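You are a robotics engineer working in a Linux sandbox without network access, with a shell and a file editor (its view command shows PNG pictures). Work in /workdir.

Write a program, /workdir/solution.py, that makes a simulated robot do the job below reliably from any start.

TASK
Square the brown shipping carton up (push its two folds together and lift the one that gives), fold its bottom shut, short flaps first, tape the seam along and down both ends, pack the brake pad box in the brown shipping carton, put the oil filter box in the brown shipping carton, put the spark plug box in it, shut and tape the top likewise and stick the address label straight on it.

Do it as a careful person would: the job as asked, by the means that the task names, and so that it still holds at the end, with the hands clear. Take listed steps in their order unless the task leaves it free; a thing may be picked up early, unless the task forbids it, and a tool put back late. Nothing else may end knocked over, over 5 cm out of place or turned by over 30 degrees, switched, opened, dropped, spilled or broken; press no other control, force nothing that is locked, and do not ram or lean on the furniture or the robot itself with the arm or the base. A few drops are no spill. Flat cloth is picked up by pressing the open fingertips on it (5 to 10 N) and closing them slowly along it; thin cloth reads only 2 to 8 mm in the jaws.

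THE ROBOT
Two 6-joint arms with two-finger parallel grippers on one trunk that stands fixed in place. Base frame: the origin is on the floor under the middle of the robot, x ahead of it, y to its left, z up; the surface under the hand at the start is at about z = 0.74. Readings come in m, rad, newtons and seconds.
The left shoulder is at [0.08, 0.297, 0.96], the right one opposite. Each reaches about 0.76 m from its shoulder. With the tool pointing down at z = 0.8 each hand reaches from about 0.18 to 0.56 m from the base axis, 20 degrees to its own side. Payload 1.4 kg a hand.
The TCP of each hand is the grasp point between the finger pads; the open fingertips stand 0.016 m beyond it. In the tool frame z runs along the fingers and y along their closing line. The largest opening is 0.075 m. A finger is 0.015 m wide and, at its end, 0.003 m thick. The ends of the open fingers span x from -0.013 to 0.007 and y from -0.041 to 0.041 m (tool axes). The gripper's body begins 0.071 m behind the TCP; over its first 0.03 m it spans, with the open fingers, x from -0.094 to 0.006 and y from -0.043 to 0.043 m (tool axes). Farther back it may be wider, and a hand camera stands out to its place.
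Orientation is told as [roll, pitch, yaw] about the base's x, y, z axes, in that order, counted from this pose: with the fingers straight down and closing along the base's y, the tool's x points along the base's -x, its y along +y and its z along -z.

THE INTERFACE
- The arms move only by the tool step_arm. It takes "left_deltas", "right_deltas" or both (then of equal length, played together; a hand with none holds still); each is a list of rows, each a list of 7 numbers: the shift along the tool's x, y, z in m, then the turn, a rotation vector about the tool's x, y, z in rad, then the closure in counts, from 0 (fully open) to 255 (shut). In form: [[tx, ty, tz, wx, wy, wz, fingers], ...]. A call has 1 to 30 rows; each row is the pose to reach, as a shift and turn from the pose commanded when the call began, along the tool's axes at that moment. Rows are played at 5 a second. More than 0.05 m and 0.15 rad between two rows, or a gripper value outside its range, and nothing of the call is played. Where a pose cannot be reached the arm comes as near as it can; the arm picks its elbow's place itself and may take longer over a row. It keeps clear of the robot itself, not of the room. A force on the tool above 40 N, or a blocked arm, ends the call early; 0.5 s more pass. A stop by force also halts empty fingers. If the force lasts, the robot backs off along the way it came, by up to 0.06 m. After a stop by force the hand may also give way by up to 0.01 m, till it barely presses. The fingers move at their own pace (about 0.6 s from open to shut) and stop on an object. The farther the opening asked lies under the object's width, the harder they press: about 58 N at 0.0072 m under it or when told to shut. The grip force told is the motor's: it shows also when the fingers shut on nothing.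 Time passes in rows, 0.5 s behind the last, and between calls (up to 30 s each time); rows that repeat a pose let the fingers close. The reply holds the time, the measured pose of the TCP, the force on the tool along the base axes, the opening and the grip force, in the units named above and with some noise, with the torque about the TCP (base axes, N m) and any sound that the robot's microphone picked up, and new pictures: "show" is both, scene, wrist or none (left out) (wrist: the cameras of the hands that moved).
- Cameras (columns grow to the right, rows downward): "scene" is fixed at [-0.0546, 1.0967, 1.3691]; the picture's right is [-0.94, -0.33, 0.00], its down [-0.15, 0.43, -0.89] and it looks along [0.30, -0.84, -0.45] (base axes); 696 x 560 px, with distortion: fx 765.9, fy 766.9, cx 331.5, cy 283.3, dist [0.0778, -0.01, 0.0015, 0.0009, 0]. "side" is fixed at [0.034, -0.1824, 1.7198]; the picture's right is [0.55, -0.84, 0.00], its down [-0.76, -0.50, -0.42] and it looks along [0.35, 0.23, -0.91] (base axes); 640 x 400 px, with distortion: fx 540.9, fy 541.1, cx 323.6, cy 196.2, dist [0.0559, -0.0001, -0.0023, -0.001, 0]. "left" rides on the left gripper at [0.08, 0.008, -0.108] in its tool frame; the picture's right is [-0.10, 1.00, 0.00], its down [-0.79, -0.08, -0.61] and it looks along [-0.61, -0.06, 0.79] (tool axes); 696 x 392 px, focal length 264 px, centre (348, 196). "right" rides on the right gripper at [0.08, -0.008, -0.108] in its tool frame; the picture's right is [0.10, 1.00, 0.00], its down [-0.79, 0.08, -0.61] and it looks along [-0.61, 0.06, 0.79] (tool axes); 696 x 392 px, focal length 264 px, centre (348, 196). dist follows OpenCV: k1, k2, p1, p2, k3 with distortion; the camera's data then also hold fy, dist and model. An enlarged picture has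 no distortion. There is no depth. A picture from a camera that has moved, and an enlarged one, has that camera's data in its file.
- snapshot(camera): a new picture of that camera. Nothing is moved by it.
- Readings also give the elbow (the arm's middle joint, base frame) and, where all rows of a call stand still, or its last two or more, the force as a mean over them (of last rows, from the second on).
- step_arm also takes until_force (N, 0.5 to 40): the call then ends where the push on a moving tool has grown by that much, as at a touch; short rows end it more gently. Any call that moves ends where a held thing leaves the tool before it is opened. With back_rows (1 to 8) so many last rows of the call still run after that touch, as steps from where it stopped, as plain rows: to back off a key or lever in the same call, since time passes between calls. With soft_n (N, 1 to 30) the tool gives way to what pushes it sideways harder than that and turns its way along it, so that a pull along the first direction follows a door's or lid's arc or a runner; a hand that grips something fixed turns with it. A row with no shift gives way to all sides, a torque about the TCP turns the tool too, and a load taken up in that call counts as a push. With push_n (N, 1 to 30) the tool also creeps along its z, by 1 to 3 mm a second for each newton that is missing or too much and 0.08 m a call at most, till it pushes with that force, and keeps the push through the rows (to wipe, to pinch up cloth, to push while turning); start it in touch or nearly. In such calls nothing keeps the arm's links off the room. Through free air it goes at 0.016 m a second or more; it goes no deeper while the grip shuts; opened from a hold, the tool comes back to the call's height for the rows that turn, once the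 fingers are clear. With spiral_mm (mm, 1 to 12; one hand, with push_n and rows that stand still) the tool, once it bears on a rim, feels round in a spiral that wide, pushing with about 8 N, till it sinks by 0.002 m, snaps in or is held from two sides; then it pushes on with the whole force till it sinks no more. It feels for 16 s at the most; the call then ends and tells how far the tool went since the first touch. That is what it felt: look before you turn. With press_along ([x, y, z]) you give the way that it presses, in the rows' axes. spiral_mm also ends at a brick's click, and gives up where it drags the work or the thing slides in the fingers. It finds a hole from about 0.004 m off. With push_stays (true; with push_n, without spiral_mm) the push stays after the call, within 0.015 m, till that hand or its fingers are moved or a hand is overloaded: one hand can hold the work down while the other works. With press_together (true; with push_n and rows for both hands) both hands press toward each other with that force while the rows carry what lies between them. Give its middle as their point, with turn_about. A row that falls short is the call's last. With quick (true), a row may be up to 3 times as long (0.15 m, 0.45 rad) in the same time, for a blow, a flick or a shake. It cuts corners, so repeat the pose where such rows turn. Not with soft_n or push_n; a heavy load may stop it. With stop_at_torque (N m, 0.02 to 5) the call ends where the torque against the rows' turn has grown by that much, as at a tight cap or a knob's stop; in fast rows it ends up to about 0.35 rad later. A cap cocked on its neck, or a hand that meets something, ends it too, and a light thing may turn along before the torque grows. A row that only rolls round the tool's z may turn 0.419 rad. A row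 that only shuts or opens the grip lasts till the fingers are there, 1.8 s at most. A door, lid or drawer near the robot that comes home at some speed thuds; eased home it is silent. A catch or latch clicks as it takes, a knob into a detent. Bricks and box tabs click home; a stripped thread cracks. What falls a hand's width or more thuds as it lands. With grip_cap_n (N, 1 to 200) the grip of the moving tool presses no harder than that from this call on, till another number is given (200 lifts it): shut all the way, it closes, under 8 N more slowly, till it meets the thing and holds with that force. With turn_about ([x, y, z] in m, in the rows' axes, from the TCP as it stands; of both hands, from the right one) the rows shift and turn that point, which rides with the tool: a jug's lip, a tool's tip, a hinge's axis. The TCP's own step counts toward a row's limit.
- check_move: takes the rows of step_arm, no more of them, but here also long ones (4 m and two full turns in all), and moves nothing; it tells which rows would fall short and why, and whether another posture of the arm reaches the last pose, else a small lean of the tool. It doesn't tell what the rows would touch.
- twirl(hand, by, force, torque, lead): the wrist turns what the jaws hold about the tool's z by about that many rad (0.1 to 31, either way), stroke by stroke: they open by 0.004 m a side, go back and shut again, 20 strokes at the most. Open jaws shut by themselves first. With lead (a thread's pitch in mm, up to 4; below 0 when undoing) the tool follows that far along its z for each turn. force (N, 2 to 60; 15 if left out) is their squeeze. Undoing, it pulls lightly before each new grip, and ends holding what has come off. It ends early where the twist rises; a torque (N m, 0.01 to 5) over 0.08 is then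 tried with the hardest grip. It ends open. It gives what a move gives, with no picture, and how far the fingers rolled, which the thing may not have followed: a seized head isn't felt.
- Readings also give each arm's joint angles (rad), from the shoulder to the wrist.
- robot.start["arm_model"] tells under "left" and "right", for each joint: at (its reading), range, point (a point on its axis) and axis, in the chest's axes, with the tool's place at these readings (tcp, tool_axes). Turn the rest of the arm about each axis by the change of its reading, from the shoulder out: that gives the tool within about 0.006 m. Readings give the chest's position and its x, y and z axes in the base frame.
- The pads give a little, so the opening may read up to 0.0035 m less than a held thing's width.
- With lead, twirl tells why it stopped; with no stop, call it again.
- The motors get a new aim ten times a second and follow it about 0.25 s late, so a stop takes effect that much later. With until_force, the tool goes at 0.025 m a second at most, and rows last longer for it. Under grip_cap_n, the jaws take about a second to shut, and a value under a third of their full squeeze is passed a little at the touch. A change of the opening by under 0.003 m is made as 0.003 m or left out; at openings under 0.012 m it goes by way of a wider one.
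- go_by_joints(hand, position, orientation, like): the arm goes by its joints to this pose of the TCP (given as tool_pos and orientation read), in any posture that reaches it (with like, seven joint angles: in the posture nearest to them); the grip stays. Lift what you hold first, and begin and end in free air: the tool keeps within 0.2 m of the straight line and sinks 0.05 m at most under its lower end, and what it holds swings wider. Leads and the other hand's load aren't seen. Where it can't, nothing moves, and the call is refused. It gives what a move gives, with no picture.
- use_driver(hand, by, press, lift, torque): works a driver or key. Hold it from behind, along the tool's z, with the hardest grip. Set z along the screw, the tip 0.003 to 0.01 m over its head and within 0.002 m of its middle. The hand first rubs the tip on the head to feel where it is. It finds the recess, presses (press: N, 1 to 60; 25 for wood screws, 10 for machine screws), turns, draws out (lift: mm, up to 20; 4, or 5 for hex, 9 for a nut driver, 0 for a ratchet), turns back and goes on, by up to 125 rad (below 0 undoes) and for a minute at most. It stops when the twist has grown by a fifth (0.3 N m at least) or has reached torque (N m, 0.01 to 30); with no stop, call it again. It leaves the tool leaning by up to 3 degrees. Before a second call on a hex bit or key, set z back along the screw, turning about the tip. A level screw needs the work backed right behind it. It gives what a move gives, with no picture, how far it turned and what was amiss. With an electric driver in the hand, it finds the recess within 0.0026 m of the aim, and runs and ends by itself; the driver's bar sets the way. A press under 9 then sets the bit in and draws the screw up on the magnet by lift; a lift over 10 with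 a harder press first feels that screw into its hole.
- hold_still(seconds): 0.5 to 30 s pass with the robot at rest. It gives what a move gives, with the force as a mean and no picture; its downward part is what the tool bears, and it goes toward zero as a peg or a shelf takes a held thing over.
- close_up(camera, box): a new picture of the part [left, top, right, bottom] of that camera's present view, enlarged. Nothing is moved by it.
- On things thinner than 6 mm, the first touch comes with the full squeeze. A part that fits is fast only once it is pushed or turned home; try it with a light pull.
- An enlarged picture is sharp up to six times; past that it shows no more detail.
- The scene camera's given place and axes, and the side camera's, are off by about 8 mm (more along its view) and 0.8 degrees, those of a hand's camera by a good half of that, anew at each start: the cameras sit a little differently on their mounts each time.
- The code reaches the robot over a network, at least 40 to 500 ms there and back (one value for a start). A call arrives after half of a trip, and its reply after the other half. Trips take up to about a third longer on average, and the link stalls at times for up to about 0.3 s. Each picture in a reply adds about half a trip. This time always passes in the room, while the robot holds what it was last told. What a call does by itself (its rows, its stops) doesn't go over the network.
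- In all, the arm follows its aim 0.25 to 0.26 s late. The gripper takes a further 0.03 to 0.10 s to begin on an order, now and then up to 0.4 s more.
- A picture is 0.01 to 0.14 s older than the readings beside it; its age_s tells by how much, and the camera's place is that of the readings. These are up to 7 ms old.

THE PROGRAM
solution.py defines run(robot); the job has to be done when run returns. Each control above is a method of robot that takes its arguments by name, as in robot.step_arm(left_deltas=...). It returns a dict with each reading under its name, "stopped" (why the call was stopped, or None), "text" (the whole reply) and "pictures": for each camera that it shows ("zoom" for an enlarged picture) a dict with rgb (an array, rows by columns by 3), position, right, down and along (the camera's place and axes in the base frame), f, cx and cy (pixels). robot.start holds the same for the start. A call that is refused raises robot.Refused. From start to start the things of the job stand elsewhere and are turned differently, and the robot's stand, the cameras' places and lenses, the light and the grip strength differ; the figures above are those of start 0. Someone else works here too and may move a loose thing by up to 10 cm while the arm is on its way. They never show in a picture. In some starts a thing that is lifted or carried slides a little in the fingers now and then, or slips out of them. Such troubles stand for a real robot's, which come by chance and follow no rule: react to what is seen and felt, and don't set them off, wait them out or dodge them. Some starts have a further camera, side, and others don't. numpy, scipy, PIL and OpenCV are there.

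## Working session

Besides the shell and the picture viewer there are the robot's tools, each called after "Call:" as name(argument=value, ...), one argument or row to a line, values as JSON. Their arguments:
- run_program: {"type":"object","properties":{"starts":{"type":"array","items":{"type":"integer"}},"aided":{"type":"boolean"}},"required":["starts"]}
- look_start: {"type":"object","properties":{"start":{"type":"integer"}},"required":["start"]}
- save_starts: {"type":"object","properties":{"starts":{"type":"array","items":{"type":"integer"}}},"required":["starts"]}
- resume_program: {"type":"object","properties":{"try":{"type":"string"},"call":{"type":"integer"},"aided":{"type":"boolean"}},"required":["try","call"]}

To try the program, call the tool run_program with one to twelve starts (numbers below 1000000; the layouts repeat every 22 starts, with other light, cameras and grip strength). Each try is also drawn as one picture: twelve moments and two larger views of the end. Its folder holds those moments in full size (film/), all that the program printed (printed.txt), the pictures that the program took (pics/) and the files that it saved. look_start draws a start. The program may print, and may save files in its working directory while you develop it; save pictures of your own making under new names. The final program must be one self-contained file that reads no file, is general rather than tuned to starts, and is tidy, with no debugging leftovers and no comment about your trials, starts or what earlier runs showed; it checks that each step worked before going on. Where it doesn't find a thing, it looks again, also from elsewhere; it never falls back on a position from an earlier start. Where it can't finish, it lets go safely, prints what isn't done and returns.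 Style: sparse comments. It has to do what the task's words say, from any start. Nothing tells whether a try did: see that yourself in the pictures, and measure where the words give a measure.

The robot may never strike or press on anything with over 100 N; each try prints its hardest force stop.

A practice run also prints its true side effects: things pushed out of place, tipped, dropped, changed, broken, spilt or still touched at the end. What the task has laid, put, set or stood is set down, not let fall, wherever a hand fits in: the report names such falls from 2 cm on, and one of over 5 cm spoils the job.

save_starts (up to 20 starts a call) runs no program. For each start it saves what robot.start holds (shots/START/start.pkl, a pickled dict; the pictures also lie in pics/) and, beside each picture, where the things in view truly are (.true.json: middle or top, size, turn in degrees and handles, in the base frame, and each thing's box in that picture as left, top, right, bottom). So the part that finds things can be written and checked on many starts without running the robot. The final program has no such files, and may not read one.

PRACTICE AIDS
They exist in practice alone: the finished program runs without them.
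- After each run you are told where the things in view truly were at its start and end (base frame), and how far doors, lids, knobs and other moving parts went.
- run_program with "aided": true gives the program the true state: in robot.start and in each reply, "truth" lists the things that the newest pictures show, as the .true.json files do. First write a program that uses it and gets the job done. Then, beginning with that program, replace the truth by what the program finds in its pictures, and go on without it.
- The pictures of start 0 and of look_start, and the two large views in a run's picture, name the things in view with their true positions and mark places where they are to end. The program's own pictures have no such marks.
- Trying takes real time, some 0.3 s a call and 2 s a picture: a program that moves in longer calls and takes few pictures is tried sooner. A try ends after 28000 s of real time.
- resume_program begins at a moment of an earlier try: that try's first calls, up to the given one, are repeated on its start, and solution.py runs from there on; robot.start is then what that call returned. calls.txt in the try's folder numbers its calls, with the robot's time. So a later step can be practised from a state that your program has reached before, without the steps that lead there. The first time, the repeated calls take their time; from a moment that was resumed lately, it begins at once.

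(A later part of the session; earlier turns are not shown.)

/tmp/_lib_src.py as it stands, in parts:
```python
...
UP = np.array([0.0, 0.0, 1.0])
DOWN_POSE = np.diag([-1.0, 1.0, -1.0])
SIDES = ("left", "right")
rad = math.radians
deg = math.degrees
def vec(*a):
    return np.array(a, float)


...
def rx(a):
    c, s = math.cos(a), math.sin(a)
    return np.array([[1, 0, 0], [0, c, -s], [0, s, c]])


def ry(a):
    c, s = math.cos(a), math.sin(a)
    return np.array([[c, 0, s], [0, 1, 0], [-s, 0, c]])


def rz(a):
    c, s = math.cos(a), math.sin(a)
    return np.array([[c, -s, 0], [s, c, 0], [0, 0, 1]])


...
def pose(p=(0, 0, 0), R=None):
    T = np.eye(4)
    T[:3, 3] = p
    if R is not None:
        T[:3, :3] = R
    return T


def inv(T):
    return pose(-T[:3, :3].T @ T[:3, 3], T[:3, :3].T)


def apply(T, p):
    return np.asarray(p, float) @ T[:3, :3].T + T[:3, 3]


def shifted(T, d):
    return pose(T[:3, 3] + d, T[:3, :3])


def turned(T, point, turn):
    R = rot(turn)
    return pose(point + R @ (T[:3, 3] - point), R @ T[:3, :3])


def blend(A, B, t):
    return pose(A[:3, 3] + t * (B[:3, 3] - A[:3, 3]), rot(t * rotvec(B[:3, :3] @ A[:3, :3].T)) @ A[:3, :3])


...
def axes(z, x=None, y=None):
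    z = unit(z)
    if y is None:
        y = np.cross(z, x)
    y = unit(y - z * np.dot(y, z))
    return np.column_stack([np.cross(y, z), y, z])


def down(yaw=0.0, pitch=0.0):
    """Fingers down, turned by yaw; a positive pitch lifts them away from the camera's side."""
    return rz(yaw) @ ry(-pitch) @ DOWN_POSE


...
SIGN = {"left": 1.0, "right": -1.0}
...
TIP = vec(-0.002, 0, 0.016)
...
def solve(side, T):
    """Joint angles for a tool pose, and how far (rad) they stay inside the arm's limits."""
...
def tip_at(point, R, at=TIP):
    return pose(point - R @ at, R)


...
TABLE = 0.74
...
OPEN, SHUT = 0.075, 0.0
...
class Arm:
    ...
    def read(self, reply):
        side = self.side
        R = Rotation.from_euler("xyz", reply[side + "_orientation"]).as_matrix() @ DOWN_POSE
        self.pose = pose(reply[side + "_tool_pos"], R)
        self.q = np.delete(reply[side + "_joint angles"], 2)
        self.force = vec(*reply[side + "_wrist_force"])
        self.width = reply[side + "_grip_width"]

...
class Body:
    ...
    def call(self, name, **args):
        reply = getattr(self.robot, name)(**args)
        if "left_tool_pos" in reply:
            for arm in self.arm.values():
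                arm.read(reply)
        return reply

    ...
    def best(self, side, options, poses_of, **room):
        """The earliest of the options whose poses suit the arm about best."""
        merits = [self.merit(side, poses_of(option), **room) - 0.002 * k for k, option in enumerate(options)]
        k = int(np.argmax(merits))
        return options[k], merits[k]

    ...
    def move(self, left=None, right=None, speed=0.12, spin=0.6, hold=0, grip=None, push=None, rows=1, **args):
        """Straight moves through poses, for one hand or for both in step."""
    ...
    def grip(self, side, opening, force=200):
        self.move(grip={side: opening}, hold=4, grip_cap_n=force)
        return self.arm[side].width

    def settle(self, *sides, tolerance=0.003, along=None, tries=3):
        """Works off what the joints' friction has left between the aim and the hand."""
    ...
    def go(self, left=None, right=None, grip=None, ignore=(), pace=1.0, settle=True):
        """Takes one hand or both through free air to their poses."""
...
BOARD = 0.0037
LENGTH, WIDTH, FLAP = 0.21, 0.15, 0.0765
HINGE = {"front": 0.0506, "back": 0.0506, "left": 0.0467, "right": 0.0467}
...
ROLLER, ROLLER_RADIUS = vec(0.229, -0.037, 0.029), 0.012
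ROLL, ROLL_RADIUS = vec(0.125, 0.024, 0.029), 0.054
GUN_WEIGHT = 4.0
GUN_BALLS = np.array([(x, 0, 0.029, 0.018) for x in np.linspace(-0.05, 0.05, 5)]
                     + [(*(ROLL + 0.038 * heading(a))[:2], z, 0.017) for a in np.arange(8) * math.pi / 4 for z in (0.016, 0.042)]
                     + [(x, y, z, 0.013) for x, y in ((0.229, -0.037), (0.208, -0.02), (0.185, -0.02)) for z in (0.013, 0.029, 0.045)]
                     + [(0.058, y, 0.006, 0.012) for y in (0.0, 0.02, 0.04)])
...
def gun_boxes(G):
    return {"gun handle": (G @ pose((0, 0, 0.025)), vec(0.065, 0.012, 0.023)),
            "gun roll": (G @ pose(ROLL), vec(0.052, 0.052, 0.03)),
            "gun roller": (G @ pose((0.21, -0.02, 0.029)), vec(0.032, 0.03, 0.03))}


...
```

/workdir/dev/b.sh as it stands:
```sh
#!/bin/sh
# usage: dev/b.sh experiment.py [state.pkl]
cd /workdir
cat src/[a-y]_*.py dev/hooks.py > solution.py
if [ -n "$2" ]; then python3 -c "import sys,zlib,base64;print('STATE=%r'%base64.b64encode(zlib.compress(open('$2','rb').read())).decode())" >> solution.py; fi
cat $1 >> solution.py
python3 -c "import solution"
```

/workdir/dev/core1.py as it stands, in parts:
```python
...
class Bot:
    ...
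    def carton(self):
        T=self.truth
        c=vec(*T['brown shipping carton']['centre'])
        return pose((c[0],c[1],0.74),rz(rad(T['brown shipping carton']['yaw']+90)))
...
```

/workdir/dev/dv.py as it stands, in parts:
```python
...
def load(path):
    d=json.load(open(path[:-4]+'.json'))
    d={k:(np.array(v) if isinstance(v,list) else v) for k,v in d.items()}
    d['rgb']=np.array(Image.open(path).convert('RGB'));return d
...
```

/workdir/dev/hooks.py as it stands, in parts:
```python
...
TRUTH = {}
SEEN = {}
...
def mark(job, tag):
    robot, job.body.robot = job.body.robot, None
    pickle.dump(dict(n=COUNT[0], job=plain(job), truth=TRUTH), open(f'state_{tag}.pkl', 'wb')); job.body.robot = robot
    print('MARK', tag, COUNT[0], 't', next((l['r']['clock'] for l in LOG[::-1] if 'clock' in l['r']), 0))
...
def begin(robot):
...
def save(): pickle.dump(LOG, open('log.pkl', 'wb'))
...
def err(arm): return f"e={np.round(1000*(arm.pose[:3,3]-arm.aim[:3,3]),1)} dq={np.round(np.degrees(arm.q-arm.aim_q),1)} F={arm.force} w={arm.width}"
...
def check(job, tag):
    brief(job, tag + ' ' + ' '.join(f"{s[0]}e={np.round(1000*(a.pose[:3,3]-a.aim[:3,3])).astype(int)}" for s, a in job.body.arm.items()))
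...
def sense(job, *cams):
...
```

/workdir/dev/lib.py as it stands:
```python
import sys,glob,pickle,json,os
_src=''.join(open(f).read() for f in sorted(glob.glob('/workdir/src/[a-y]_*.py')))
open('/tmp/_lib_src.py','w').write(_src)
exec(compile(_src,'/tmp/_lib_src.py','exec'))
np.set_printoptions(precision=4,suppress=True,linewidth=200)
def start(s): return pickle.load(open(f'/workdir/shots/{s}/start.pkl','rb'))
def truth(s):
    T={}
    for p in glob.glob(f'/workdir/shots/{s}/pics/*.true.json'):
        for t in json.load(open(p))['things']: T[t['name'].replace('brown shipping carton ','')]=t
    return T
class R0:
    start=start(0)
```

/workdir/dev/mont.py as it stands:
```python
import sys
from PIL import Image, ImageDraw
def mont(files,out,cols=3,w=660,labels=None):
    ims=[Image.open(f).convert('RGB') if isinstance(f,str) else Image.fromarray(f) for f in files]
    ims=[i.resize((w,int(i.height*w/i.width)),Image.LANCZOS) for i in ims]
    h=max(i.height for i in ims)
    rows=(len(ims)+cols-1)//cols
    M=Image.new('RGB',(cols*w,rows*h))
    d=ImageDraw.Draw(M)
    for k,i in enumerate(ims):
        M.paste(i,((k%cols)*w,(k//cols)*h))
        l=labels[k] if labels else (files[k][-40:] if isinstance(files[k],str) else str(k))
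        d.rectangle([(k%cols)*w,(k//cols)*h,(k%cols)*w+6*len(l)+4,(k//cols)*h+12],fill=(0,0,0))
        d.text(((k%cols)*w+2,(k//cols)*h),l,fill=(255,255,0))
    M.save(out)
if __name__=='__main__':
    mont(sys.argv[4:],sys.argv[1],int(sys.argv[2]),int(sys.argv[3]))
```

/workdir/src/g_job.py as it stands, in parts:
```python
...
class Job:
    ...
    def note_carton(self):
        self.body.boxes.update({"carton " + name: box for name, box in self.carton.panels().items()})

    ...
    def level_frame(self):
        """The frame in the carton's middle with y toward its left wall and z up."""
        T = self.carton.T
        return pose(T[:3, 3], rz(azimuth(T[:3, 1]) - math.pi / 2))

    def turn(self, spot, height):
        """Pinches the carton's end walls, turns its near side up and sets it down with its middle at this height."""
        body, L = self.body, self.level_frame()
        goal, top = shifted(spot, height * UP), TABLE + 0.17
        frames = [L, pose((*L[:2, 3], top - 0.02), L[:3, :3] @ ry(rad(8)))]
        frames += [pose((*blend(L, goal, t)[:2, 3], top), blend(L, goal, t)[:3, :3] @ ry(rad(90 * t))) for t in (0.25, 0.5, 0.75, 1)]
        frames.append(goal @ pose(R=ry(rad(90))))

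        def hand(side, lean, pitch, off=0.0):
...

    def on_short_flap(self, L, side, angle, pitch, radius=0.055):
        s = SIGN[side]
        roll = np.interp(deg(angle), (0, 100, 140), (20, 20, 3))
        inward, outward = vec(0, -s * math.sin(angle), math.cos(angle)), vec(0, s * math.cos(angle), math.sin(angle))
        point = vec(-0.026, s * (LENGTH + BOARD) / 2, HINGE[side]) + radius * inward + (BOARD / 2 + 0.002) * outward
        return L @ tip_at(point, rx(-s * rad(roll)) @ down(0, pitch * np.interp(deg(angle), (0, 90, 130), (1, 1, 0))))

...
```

View /workdir/tmp/a.png

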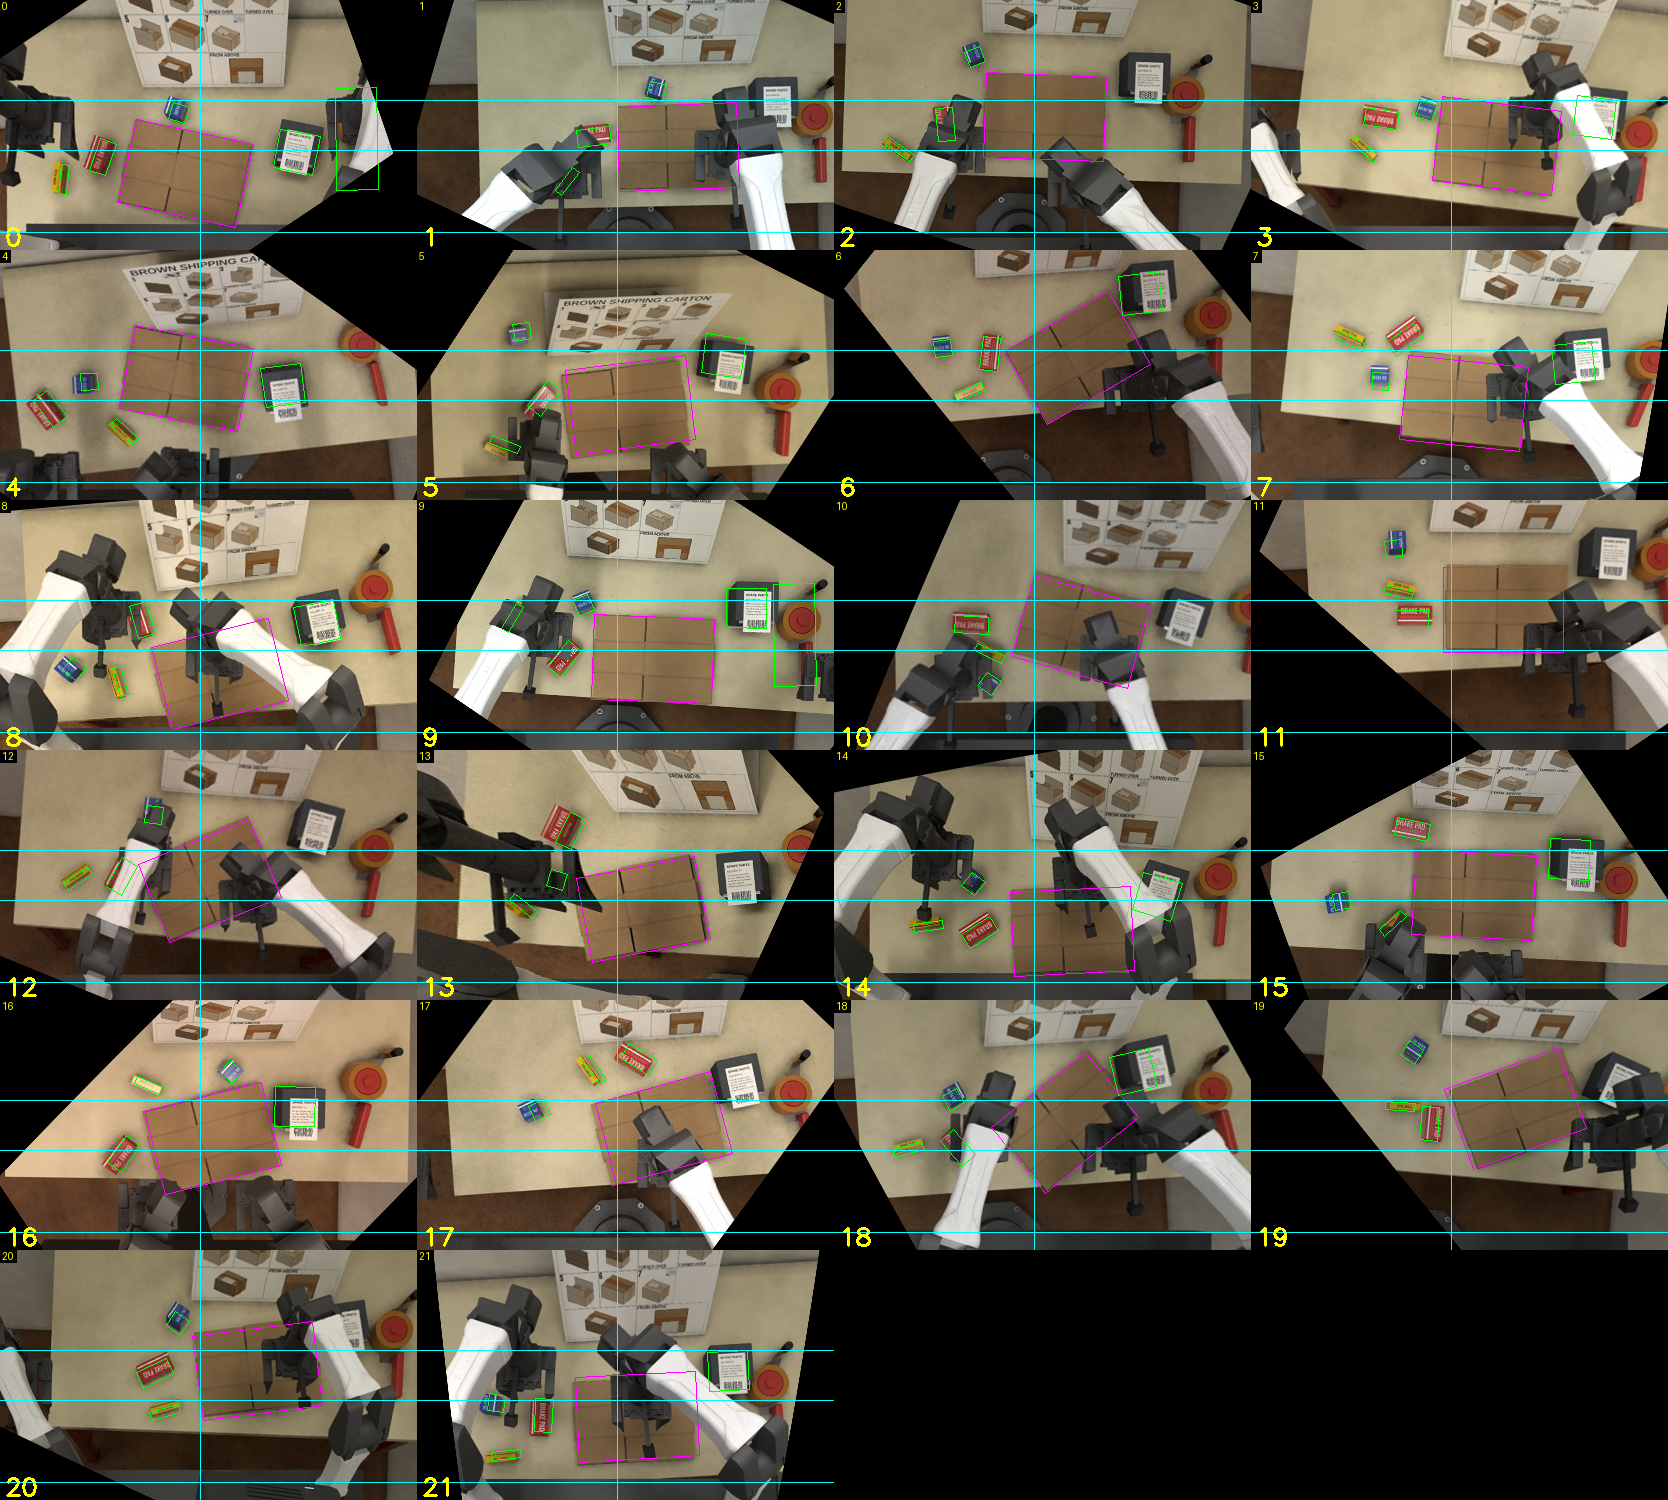

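```bash
cd /workdir; python3 - <<'E'
import re
s=open('src/g_job.py').read()
a=s.index('    def turn(self, spot, height):'); b=s.index('    def on_short_flap')
new='''    def carry(self, frames):
        """Pinches the carton's end walls and takes its level frame through the given poses."""
        body, L = self.body, frames[0]

        def hand(side, lean, pitch, off=0.0):
            R = ry(-rad(pitch)) @ rx(-SIGN[side] * rad(lean)) @ DOWN_POSE
            return tip_at(vec(0, SIGN[side] * (LENGTH / 2 + BOARD + 0.003 + off), 0), R)
        options = [(lean, pitch) for lean in (38, 45, 52) for pitch in (55, 45, 65, 35, 75, 25, 15)]
        chosen = {side: body.best(side, options, lambda o: [F @ hand(side, *o, 0.01) for F in frames], ignore=("carton",), width=0)
                  for side in SIDES}
        print(chosen)
        extra = dict.fromkeys(SIDES, 0.0)
        hands = lambda Fs, off=0.0: {side: [F @ hand(side, *chosen[side][0], off + extra[side]) for F in Fs] for side in SIDES}
        squeeze = lambda F: {side: -SIGN[side] * 8 * F[:3, 1] for side in SIDES}
        body.go(**{side: T[0] for side, T in hands([L], 0.025).items()}, grip=dict.fromkeys(SIDES, SHUT))
        body.move(**hands([L], -0.002), speed=0.04)
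        body.move(**hands([L]), push=squeeze(L), rows=3, hold=1)
        self.check('pinched')
        over = sum(SIGN[side] * (arm.tip - apply(arm.aim, TIP)) @ L[:3, 1] for side, arm in body.arm.items())
        extra = dict.fromkeys(SIDES, over / 2)
        print('over', over)
        body.move(**hands([L]))
        body.move(**hands(frames[1:-1]), push=squeeze(frames[-1]), speed=0.1)
        self.check('turned')
        body.move(**hands(frames[-1:]), speed=0.05, hold=1)
        self.check('down')
        body.move(**hands(frames[-1:], 0.002), push=dict.fromkeys(SIDES, np.zeros(3)), rows=3)
        body.move(**hands(frames[-1:], 0.03), speed=0.08)
        self.check('released')
        self.carton.T = frames[-1] @ inv(L) @ self.carton.T
        self.note_carton()

    def turn(self, spot, height):
        """Turns the carton's near side up and sets it down with its middle at this height."""
        L = self.level_frame()
        goal, top = shifted(spot, height * UP), TABLE + 0.17
        frames = [L, pose((*L[:2, 3], top - 0.02), L[:3, :3] @ ry(rad(8)))]
        frames += [pose((*blend(L, goal, t)[:2, 3], top), blend(L, goal, t)[:3, :3] @ ry(rad(90 * t))) for t in (0.25, 0.5, 0.75, 1)]
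        self.carry(frames + [goal @ pose(R=ry(rad(90)))])

    def place(self, spot):
        L = self.level_frame()
        goal = pose((*spot[:2, 3], L[2, 3]), spot[:3, :3])
        self.carry([L] + [shifted(blend(L, goal, t), 0.018 * UP) for t in (0, 0.5, 1)] + [goal])

    def on_long_flap(self, L, side, angle, R, radius=0.052):
        s = SIGN[side]
        inward, outward = vec(-s * math.sin(angle), 0, math.cos(angle)), vec(s * math.cos(angle), 0, math.sin(angle))
        radius *= np.interp(deg(angle), (30, 90), (1, 0.8))
        point = vec(s * (WIDTH + BOARD) / 2, 0, HINGE["front"]) + radius * inward + (BOARD / 2 + 0.003) * outward
        return L @ tip_at(point, R)

    def fold_long(self):
        body, L = self.body, self.level_frame()
        turns = {"left": down(rad(-110), rad(48)), "right": down(0, rad(42))}
        arc = lambda a, b: {side: [self.on_long_flap(L, side, t, turns[side]) for t in np.linspace(rad(a), rad(b), 2 + abs(b - a) // 15)] for side in SIDES}
        print({side: body.merit(side, path, ("carton",), 0) for side, path in arc(-25, 90).items()})
        body.go(**{side: path[0] for side, path in arc(-25, 0).items()}, grip=dict.fromkeys(SIDES, SHUT))
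        body.move(**arc(-15, 90), speed=0.06)
        self.check('long')
        body.move(push=dict.fromkeys(SIDES, -4 * UP), hold=15)
        self.check('pressed')
        body.move(**arc(80, 20), push=dict.fromkeys(SIDES, np.zeros(3)))
        self.check('back')

    def hold_flaps(self, along=0.07, force=10):
        body, L = self.body, self.level_frame()
        T = L @ tip_at(vec(0, along, HINGE["front"] + BOARD), down(rad(-90), rad(38)))
        body.go(left=shifted(T, 0.055 * UP), grip={"left": OPEN})
        body.move(left=T, speed=0.04)
        body.move(push={"left": -force * UP}, rows=3, hold=1)
        self.check('held')

    def seize_gun(self, G, H):
        body = self.body
        body.boxes.update(gun_boxes(G))
        body.go(right=shifted(G @ H, 0.06 * UP), grip={"right": 0.06})
        body.move(right=shifted(G @ H, 0.008 * UP), speed=0.08)
        body.settle("right")
        body.move(right=G @ H, speed=0.04)
        print('width', body.grip("right", SHUT))
        for name in gun_boxes(G):
            del body.boxes[name]
        body.right.carried = np.c_[apply(inv(H), GUN_BALLS[:, :3]), GUN_BALLS[:, 3]]
        body.right.weight, body.right.weight_at = GUN_WEIGHT, apply(inv(H), (0.12, 0.015, 0.029))

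    def lay_gun(self, G, H):
        body = self.body
        body.move(right=shifted(G @ H, 0.002 * UP), speed=0.04, hold=1)
        body.right.weight, body.right.carried = 0.0, np.zeros((0, 4))
        body.move(right=G @ H, hold=1)
        body.grip("right", 0.06)
        body.move(right=shifted(G @ H, 0.07 * UP))
        body.boxes.update(gun_boxes(G))

    def swing_gun(self, G, angle):
        body = self.body
        frames = [turned(G, apply(G, ROLL), t * angle * UP) for t in (0, 0.5, 1)]
        options = [pose((0.03, 0, 0.024), down(0, rad(p))) for p in (30, 15, 45, 0)]
        H, merit = body.best("right", options, lambda H: [shifted(F @ H, z * UP) for F in frames for z in (0, 0.07)], ignore=("gun", "table"))
        print('swing', merit)
        self.seize_gun(G, H)
        body.move(right=[shifted(F @ H, 0.025 * UP) for F in frames], speed=0.08)
        self.lay_gun(frames[-1], H)
        return frames[-1]

    def gun_pose(self, L, along, height, tilt, across=0.0):
        """The gun upright over the seam, with its roller here and its handle leaning ahead by the tilt."""
        R = axes(vec(-1, 0, 0), x=vec(0, -math.sin(tilt), -math.cos(tilt)))
        return L @ pose(vec(across, along, HINGE["front"] + BOARD + height), R) @ pose(-ROLLER)

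'''
s=s[:a]+new+s[b:]
open('src/g_job.py','w').write(s)
h=open('dev/hooks.py').read()
h+='''    if 'red tape gun' in SEEN and SEEN['red tape gun']['centre'][2] < 0.775:
        g = SEEN['red tape gun']; job.gun = pose((*g['handles'][0][:2], TABLE), rz(rad(g['yaw']))); B.update(gun_boxes(job.gun))
'''
open('dev/hooks.py','w').write(h)
E
cat > dev/x5.py <<'E'
def run(robot):
    job = begin(robot); body = job.body
    try:
        sense(job, 'scene')
        job.place(pose((0.44, 0.0, TABLE), rz(rad(25))))
        sense(job, 'scene'); mark(job, 'yawed')
        job.fold_long()
        sense(job, 'scene'); mark(job, 'long')
        body.go(pose((0.33, 0.27, 1.0), down(-0.3, 0.3)), pose((0.38, -0.48, 0.95), down(-0.6, 0.1)), grip=dict.fromkeys(SIDES, OPEN))
        sense(job, 'right'); print(TRUTH['red tape gun'])
        G = job.gun
        options = [(rad(a), pose((0.03, 0, 0.024), down(math.pi, -rad(p)))) for a in range(0, 60, 5) for p in (20, 10, 30)]
        (a, H), merit = body.best('right', options, lambda o: [shifted(turned(G, apply(G, ROLL), o[0] * UP) @ o[1], z * UP) for z in (0, 0.07)], ignore=('gun', 'table'))
        print('turn', deg(a), merit, H)
        G2 = job.swing_gun(G, a); print(G2)
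        sense(job, 'right'); print(job.gun); mark(job, 'swung')
        job.seize_gun(job.gun, H); job.H = H
        body.move(right=shifted(job.gun @ H, 0.12 * UP), hold=1)
        sense(job, 'right'); print(err(body.right), TRUTH['red tape gun']); mark(job, 'lifted')
        job.hold_flaps()
        sense(job, 'scene'); mark(job, 'held')
        L = job.level_frame()
        body.go(right=job.gun_pose(L, -0.16, -0.045, 0) @ H)
        sense(job, 'scene', 'side', 'left'); print(err(body.right), TRUTH['red tape gun']); mark(job, 'ready')
    finally: save()
E
sh dev/b.sh dev/x5.py runs/020_start13/state_short2.pkl
```

```text
(no output)
```

Call:
resume_program(
  try="runs/020_start13",
  call=73,
  aided=true,
)

```text
start 13: the program ran to its end; ended at 259 s after 56 calls; force stops 0; side effects: order gun is still touched; order left bottom is still touched; order right bottom is still touched; picture: runs/021_start13/film.png
truly, at the start (base frame, m): brown shipping carton middle [0.36, -0.004, 0.742], turned -79.0 degrees; brake pad box middle [0.609, 0.14, 0.754], turned 154.0 degrees; brown shipping carton inside top [0.316, -0.013, 0.818], turned -79.0 degrees; oil filter box middle [0.461, 0.182, 0.761], turned 164.0 degrees; spark plug box middle [0.383, 0.281, 0.752], turned 52.0 degrees; address label middle [0.421, -0.406, 0.815], turned -84.0 degrees; brown shipping carton back bottom flap middle [0.3, -0.168, 0.751], turned to 0.0 degrees (shut 90.0, open 0.0); brown shipping carton back wall middle [0.387, -0.152, 0.751], turned to 178.0 degrees (shut 90.0, open 0.0); brown shipping carton right bottom flap middle [0.31, -0.197, 0.744], turned to -0.0 degrees (shut 90.0, open 0.0); brown shipping carton right wall middle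 [0.393, -0.181, 0.744], turned to 2.0 degrees (shut 90.0, open 0.0); brown shipping carton front bottom flap middle [0.272, -0.021, 0.742], turned to 0.0 degrees (shut 90.0, open 0.0); brown shipping carton left bottom flap middle [0.271, 0.009, 0.748], turned to 0.0 degrees (shut 90.0, open 0.0); brown shipping carton left wall middle [0.354, 0.025, 0.748], turned to 2.0 degrees (shut 90.0, open 0.0); brown shipping carton back top flap middle [0.475, -0.135, 0.751], turned to 0.0 degrees (shut 90.0, open 0.0); brown shipping carton left top flap middle [0.437, 0.041, 0.748], turned to 0.0 degrees (shut 90.0, open 0.0); brown shipping carton right top flap middle [0.477, -0.165, 0.744], turned to -0.0 degrees (shut 90.0, open 0.0)
truly, at the end (base frame, m): brown shipping carton middle [0.288, 0.062, 0.9], turned -65.0 degrees; brake pad box middle [0.609, 0.14, 0.754], turned 154.0 degrees; brown shipping carton inside top [0.35, 0.114, 0.937], turned -65.0 degrees; oil filter box middle [0.487, 0.278, 0.761], turned 163.0 degrees; spark plug box middle [0.383, 0.281, 0.752], turned 52.0 degrees; address label middle [0.421, -0.406, 0.815], turned -84.0 degrees; brown shipping carton left bottom flap middle [0.326, 0.161, 0.887], turned to 121.5 degrees (shut 90.0, open 0.0); brown shipping carton left wall middle [0.321, 0.175, 0.847], turned to 87.4 degrees (shut 90.0, open 0.0); red tape gun middle [0.453, -0.097, 1.042], turned 25.0 degrees; brown shipping carton back wall middle [0.431, 0.12, 0.9], turned to 92.6 degrees (shut 90.0, open 0.0); brown shipping carton front bottom flap middle [0.273, 0.103, 0.977], turned to 1.4 degrees (shut 90.0, open 0.0); brown shipping carton right bottom flap middle [0.377, 0.058, 0.974], turned to 91.1 degrees (shut 90.0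, open 0.0); brown shipping carton left top flap middle [0.336, 0.136, 0.774], turned to -0.0 degrees (shut 90.0, open 0.0); brown shipping carton front top flap middle [0.304, 0.021, 0.823], turned to -0.5 degrees (shut 90.0, open 0.0); brown shipping carton back bottom flap middle [0.411, 0.159, 0.977], turned to 5.7 degrees (shut 90.0, open 0.0); brown shipping carton back top flap middle [0.447, 0.079, 0.823], turned to 0.3 degrees (shut 90.0, open 0.0)
truly, parts that move: brown shipping carton back bottom flap turns from 90 (shut) to 0 (open) degrees: 0 at the start, 0 to 18.8 on the way, 5.7 at the end; brown shipping carton back wall turns from 90 (shut) to 0 (open) degrees: 178 at the start, 92.6 to 178 on the way, 92.6 at the end; brown shipping carton right bottom flap turns from 90 (shut) to 0 (open) degrees: -0 at the start, -0 to 158.4 on the way, 91.1 at the end; brown shipping carton right wall turns from 90 (shut) to 0 (open) degrees: 2 at the start, 2 to 87.4 on the way, 87.4 at the end; brown shipping carton front bottom flap turns from 90 (shut) to 0 (open) degrees: 0 at the start, 0 to 7.2 on the way, 1.4 at the end; brown shipping carton left bottom flap turns from 90 (shut) to 0 (open) degrees: 0 at the start, 0 to 156.7 on the way, 121.5 at the end; brown shipping carton left wall turns from 90 (shut) to 0 (open) degrees: 2 at the start, 2 to 87.4 on the way, 87.4 at the end; brown shipping carton back top flap turns from 90 (shut) to 0 (open) degrees: 0 at the start, -0.4 to 7.9 on the way, 0.3 at the end
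998), 'right': ((38, 55), 1.0)}
#78 pinched le=[-2 -4 -1] re=[1 8 3]: th=87 lb=95 rb=96 c=[0.389 0.034 0.867] yaw=-1 turn=90 tilt=-0 FL=[-2  5  0] FR=[-1 -5  0]
over -0.012147524710359901
#80 turned le=[-8 -3 -9] re=[3 6 1]: th=87 lb=94 rb=95 c=[0.439 0.003 0.878] yaw=28 turn=90 tilt=-3 FL=[-8  9 -1] FR=[-3 -6  0]
#81 down le=[-1 -3  1] re=[3 2 1]: th=87 lb=92 rb=94 c=[0.443 0.001 0.866] yaw=25 turn=90 tilt=-0 FL=[-4  8  6] FR=[ 3 -7  2]
#83 released le=[-1 -2  2] re=[5 2 2]: th=87 lb=92 rb=94 c=[0.442 0.003 0.866] yaw=25 turn=90 tilt=0 FL=[ 3 -2 -1] FR=[-6  1  1]
MARK yawed 84 t 176.3
{'left': 0.7819291152748452, 'right': 1.0}
#88 long le=[40 14 32] re=[-23 -10  -8]: th=87 ft=-4 fb=7 bt=7 bb=18 lb=92 rb=94 c=[0.458 0.008 0.866] yaw=25 turn=90 tilt=-0 FL=[5 5 9] FR=[-9 -5  7]
#89 pressed le=[41 15 30] re=[-22 -10  -9]: th=87 ft=-5 fb=7 bt=8 bb=19 lb=92 rb=94 c=[0.46  0.009 0.866] yaw=24 turn=90 tilt=-0 FL=[ 4  6 11] FR=[-7 -2 11]
#90 back le=[13  5  5] re=[-12  -7 -12]: th=87 bb=13 lb=91 rb=89 c=[ 0.436 -0.002  0.895] yaw=26 turn=99 tilt=0 FL=[-7  2 -2] FR=[2 2 0]
MARK long 91 t 194.4
{'name': 'red tape gun', 'centre': [0.486, -0.574, 0.769], 'size': [0.307, 0.125, 0.058], 'yaw': 1.0, 'tilt': 0, 'foot_top_z': [0.74, 0.798], 'handles': [[0.393, -0.593, 0.769]]}
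turn 29.999999999999996 0.964 [[ 0.9397 -0.      0.342   0.03  ]
 [-0.     -1.     -0.      0.    ]
 [ 0.342   0.     -0.9397  0.024 ]
 [ 0.      0.      0.      1.    ]]
swing 1.0
width 0.0217
[[ 0.8572 -0.515   0.      0.4228]
 [ 0.515   0.8572  0.     -0.6518]
 [ 0.      0.      1.      0.74  ]
 [ 0.      0.      0.      1.    ]]
[[ 0.866 -0.5    0.     0.423]
 [ 0.5    0.866  0.    -0.652]
 [ 0.     0.     1.     0.74 ]
 [ 0.     0.     0.     1.   ]]
MARK swung 106 t 219.1
width 0.0217
e=[0.2 0.1 1.8] dq=[-0.  -0.6  0.7 -0.5 -0.1  0.6] F=[ 1.4  0.9 -6. ] w=0.0217 {'name': 'red tape gun', 'centre': [0.496, -0.59, 0.884], 'size': [0.307, 0.125, 0.058], 'yaw': 29.0, 'tilt': 1, 'foot_top_z': [0.854, 0.914], 'handles': [[0.423, -0.651, 0.884]]}
MARK lifted 118 t 239.0
#122 held le=[-22  15 -35] re=[0 1 1]: th=87 bb=6 lb=122 rb=91 c=[0.36 0.09 0.9 ] yaw=25 turn=91 tilt=-29 FL=[0 1 2] FR=[-1  1 -6]
MARK held 123 t 247.6
e=[-0.9  1.4 -0.6] dq=[ 0.6  0.1 -0.1  0.1  0.8 -0.1] F=[ 3.7  3.9 -0.6] w=0.0217 {'name': 'red tape gun', 'centre': [0.453, -0.097, 1.042], 'size': [0.307, 0.125, 0.058], 'yaw': 25.0, 'tilt': 96, 'foot_top_z': [0.886, 1.197], 'handles': [[0.438, -0.085, 1.135]]}
MARK ready 129 t 258.0
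```

View /workdir/runs/021_start13/film.png

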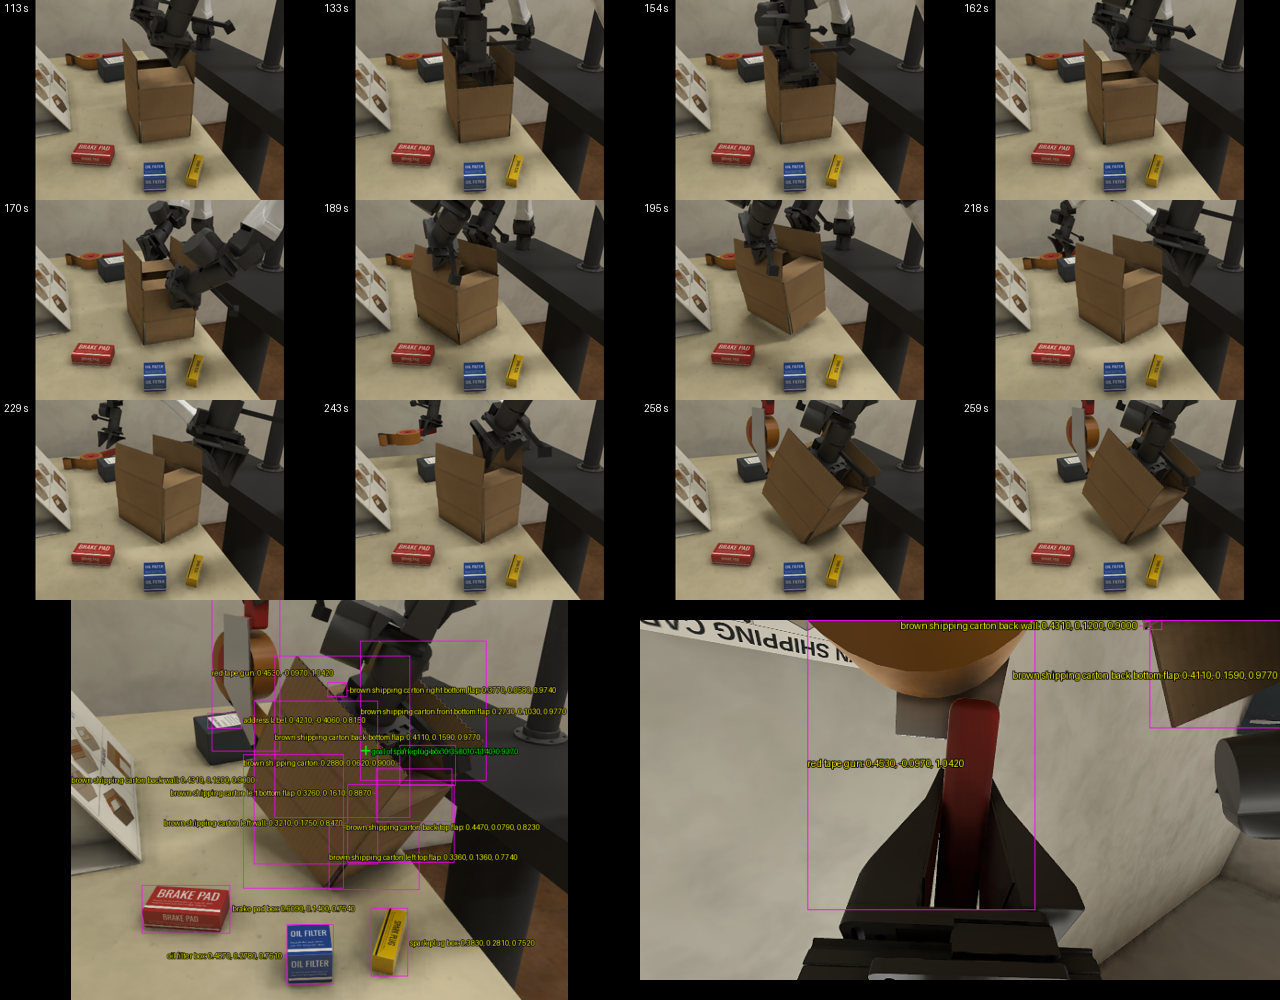

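```bash
cd /workdir; grep -E "folded|back" runs/019_start13/printed.txt; python3 - <<'E'
import sys; sys.path.insert(0,'dev')
from lib import *
L=pickle.load(open('runs/021_start13/log.pkl','rb'))
for l in L:
    if 85<=l['n']<=90:
        r=l['r']
        print(l['n'],l['name'],r['clock'],r.get('stopped'))
        for s in SIDES:
            R=Rotation.from_euler("xyz", r[s+"_orientation"]).as_matrix()@DOWN_POSE
            T=pose(r[s+'_tool_pos'],R); q=np.delete(r[s+'_joint angles'],2); qa=solve(s,l['aim'][s])[0]
            print('  ',s,apply(T,TIP),apply(l['aim'][s],TIP),np.degrees(q-qa).round(1),r[s+'_wrist_force'],r[s+'_wrist_torque'])
        print('  ',[(t['name'][22:],t.get('now')) for t in r['truth'] if 'bottom' in t['name']])
E
python3 dev/mont.py tmp/m.png 2 600 runs/021_start13/film/05*.png runs/021_start13/film/06*.png
```

```text
#43 back le=[-1  1 -1] re=[ -4  -6 -10]: th=84  c=[0.391 0.056 0.818] yaw=-4 turn=0 tilt=0 FL=[-1 -1 -2] FR=[5 1 1]
#56 folded 90 le=[ 2 12  3] re=[ 1 -7  1]: th=90 lb=95 rb=87 c=[0.398 0.025 0.866] yaw=-4 turn=90 tilt=-0 FL=[0 3 7] FR=[ 0 -4  7]
#57 back le=[-1  0  0] re=[-1  1 -1]: th=90 lb=49 rb=45 c=[0.398 0.026 0.866] yaw=-4 turn=90 tilt=-0 FL=[-1 -1 -3] FR=[4 3 2]
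#58 folded 120 le=[ 2 -2  7] re=[4 4 6]: th=89 lb=115 rb=114 c=[0.401 0.026 0.866] yaw=-3 turn=90 tilt=-0 FL=[-5  3  1] FR=[-6 -3  1]
#59 back le=[-1 -1 -1] re=[-2  2 -2]: th=88 lb=61 rb=60 c=[0.396 0.025 0.866] yaw=-4 turn=90 tilt=0 FL=[-1  0 -2] FR=[3 3 1]
#60 folded 140 le=[ 1 -6  8] re=[3 9 6]: th=87 lb=132 rb=130 c=[0.398 0.024 0.866] yaw=-4 turn=90 tilt=-0 FL=[-6  2  1] FR=[-5 -3  1]
#61 back le=[ 0 -1  0] re=[ 0  2 -2]: th=87 lb=70 rb=69 c=[0.394 0.024 0.866] yaw=-4 turn=90 tilt=0 FL=[ 0  0 -4] FR=[4 2 1]
85 step_arm 183.3 None
   left [0.5337 0.045  0.9575] [0.5356 0.0462 0.9621] [ 0.1  0.1  0.9 -0.5 -0.2  0.1] [-3.2, 0.7, -0.7] [-0.09, -0.01, 0.0]
   right [ 0.3477 -0.0406  0.9543] [ 0.3484 -0.0409  0.9621] [ 0.1  1.2 -0.   0.1  0.2 -0.1] [2.0, -1.3, 1.6] [-0.03, 0.08, 0.04]
   [('back bottom flap', 0.0), ('front bottom flap', 0.0), ('left bottom flap', 92.4), ('right bottom flap', 93.7)]
86 step_arm 184.5 None
   left [0.5316 0.0469 0.9572] [0.5356 0.0462 0.9621] [ 0.1  0.1  0.5  0.6  0.2 -0.1] [1.2, 0.8, -0.6] [-0.07, 0.01, -0.01]
   right [ 0.3479 -0.0404  0.9579] [ 0.3484 -0.0409  0.9621] [ 0.2  0.6  0.1 -0.1  0.4  0.1] [4.3, 3.1, 1.0] [-0.04, 0.07, 0.07]
   [('back bottom flap', 0.0), ('front bottom flap', 0.0), ('left bottom flap', 92.4), ('right bottom flap', 93.7)]
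87 step_arm 185.6 None
   left [0.5365 0.0456 0.964 ] [0.5356 0.0462 0.9621] [ 0.1  0.  -0.3  0.1  0.2 -0.1] [-1.3, 1.0, -2.9] [0.0, 0.06, -0.01]
   right [ 0.3482 -0.0403  0.9592] [ 0.3484 -0.0409  0.9621] [ 0.1  0.4  0.1 -0.1  0.3  0.2] [2.2, 2.5, 0.4] [-0.05, -0.02, 0.01]
   [('back bottom flap', 0.0), ('front bottom flap', 0.0), ('left bottom flap', 92.4), ('right bottom flap', 93.7)]
88 step_arm 188.5 None
   left [0.5166 0.0314 0.9543] [0.474  0.0175 0.9219] [-2.2 -1.9 -2.  -4.9  3.2 -0.6] [4.9, 4.9, 8.6] [0.09, 0.21, -0.1]
   right [ 0.3857 -0.0228  0.9129] [ 0.41   -0.0122  0.9219] [ 1.  -0.9  0.3  6.2 -0.5 -0.4] [-8.7, -4.8, 7.2] [0.01, -0.05, -0.06]
   [('back bottom flap', 17.9), ('front bottom flap', 7.2), ('left bottom flap', 92.4), ('right bottom flap', 93.7)]
89 step_arm 192.4 None
   left [0.5172 0.0322 0.9523] [0.474  0.0175 0.9219] [-2.2 -1.9 -1.7 -5.4  3.6 -0.5] [3.6, 6.3, 11.4] [0.1, 0.22, -0.08]
   right [ 0.3868 -0.0222  0.9118] [ 0.41   -0.0122  0.9219] [ 0.9 -0.7  0.3  5.8 -0.6 -0.5] [-7.4, -1.5, 10.7] [-0.02, -0.2, -0.09]
   [('back bottom flap', 18.8), ('front bottom flap', 6.9), ('left bottom flap', 92.4), ('right bottom flap', 93.7)]
90 step_arm 194.4 None
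   left [0.5134 0.0344 0.9721] [0.4997 0.0295 0.9676] [-0.4 -0.3 -0.3 -2.1  1.9 -0. ] [-7.0, 2.0, -2.5] [0.0, 0.01, 0.09]
   right [ 0.3716 -0.0311  0.9548] [ 0.3843 -0.0242  0.9676] [ 0.2  0.4  0.3  3.3 -0.7 -0.1] [2.4, 1.8, 0.2] [0.06, -0.01, 0.08]
   [('back bottom flap', 13.3), ('front bottom flap', 1.6), ('left bottom flap', 90.8), ('right bottom flap', 89.4)]
```

View /workdir/tmp/m.png

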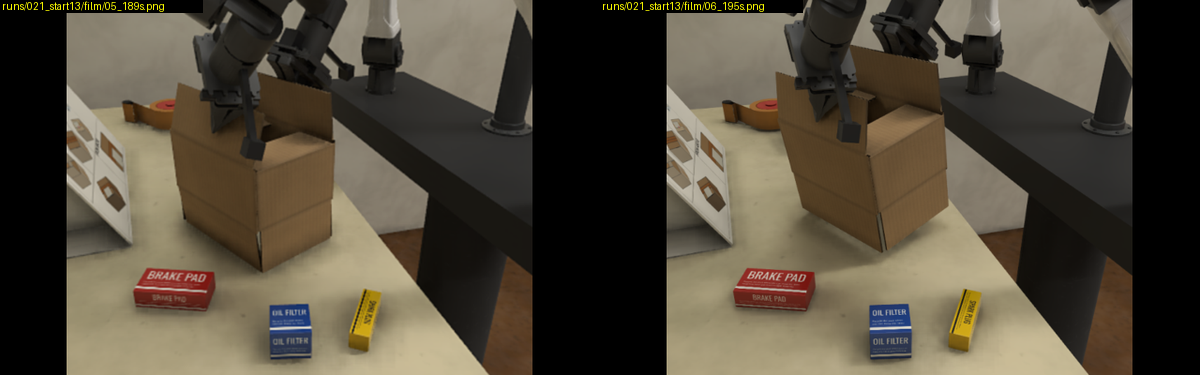

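```bash
cd /workdir; python3 - <<'E'
s=open('src/g_job.py').read()
a=s.index('    def on_long_flap'); b=s.index('    def hold_flaps')
new='''    def on_long_flap(self, L, side, angle, R, radius=0.06):
        s = SIGN[side]
        inward, outward = vec(-s * math.sin(angle), 0, math.cos(angle)), vec(s * math.cos(angle), 0, math.sin(angle))
        radius *= np.interp(deg(angle), (45, 90), (1, 0.8))
        point = vec(s * (WIDTH + BOARD) / 2, 0, HINGE["front"]) + radius * inward + (BOARD / 2 + 0.003) * outward
        return L @ tip_at(point, R)

    def fold_long(self):
        body, L = self.body, self.level_frame()
        turns = {"left": down(rad(-110), rad(48)), "right": down(0, rad(38))}
        arc = lambda a, b: {side: [self.on_long_flap(L, side, t, turns[side]) for t in np.linspace(rad(a), rad(b), 2 + abs(b - a) // 15)] for side in SIDES}
        push = lambda a, force: {side: -force * L[:3, :3] @ vec(SIGN[side] * math.cos(rad(a)), 0, math.sin(rad(a))) for side in SIDES}
        print({side: body.merit(side, path, ("carton",), 0) for side, path in arc(-25, 90).items()})
        body.go(**{side: path[0] for side, path in arc(-25, 0).items()}, grip=dict.fromkeys(SIDES, SHUT))
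        body.move(**arc(-15, 0), speed=0.06)
        for a in range(15, 91, 15):
            body.move(**arc(a - 7, a), push=push(a, 4), speed=0.04, hold=1)
            self.check(f'long {a} ' + str([apply(inv(L), arm.tip).round(3) for arm in body.arm.values()]))
        body.move(push=push(90, 6), hold=15)
        self.check('pressed')
        body.move(**arc(80, 10), push=push(0, 0))
        self.check('back')

'''
s=s[:a]+new+s[b:]
open('src/g_job.py','w').write(s)
E
cat > dev/x6.py <<'E'
def run(robot):
    job = begin(robot); body = job.body
    try:
        job.fold_long()
        sense(job, 'scene'); mark(job, 'long')
        body.call('hold_still', seconds=5); job.check('later')
    finally: save()
E
sh dev/b.sh dev/x6.py runs/021_start13/state_yawed.pkl
```

```text
(no output)
```

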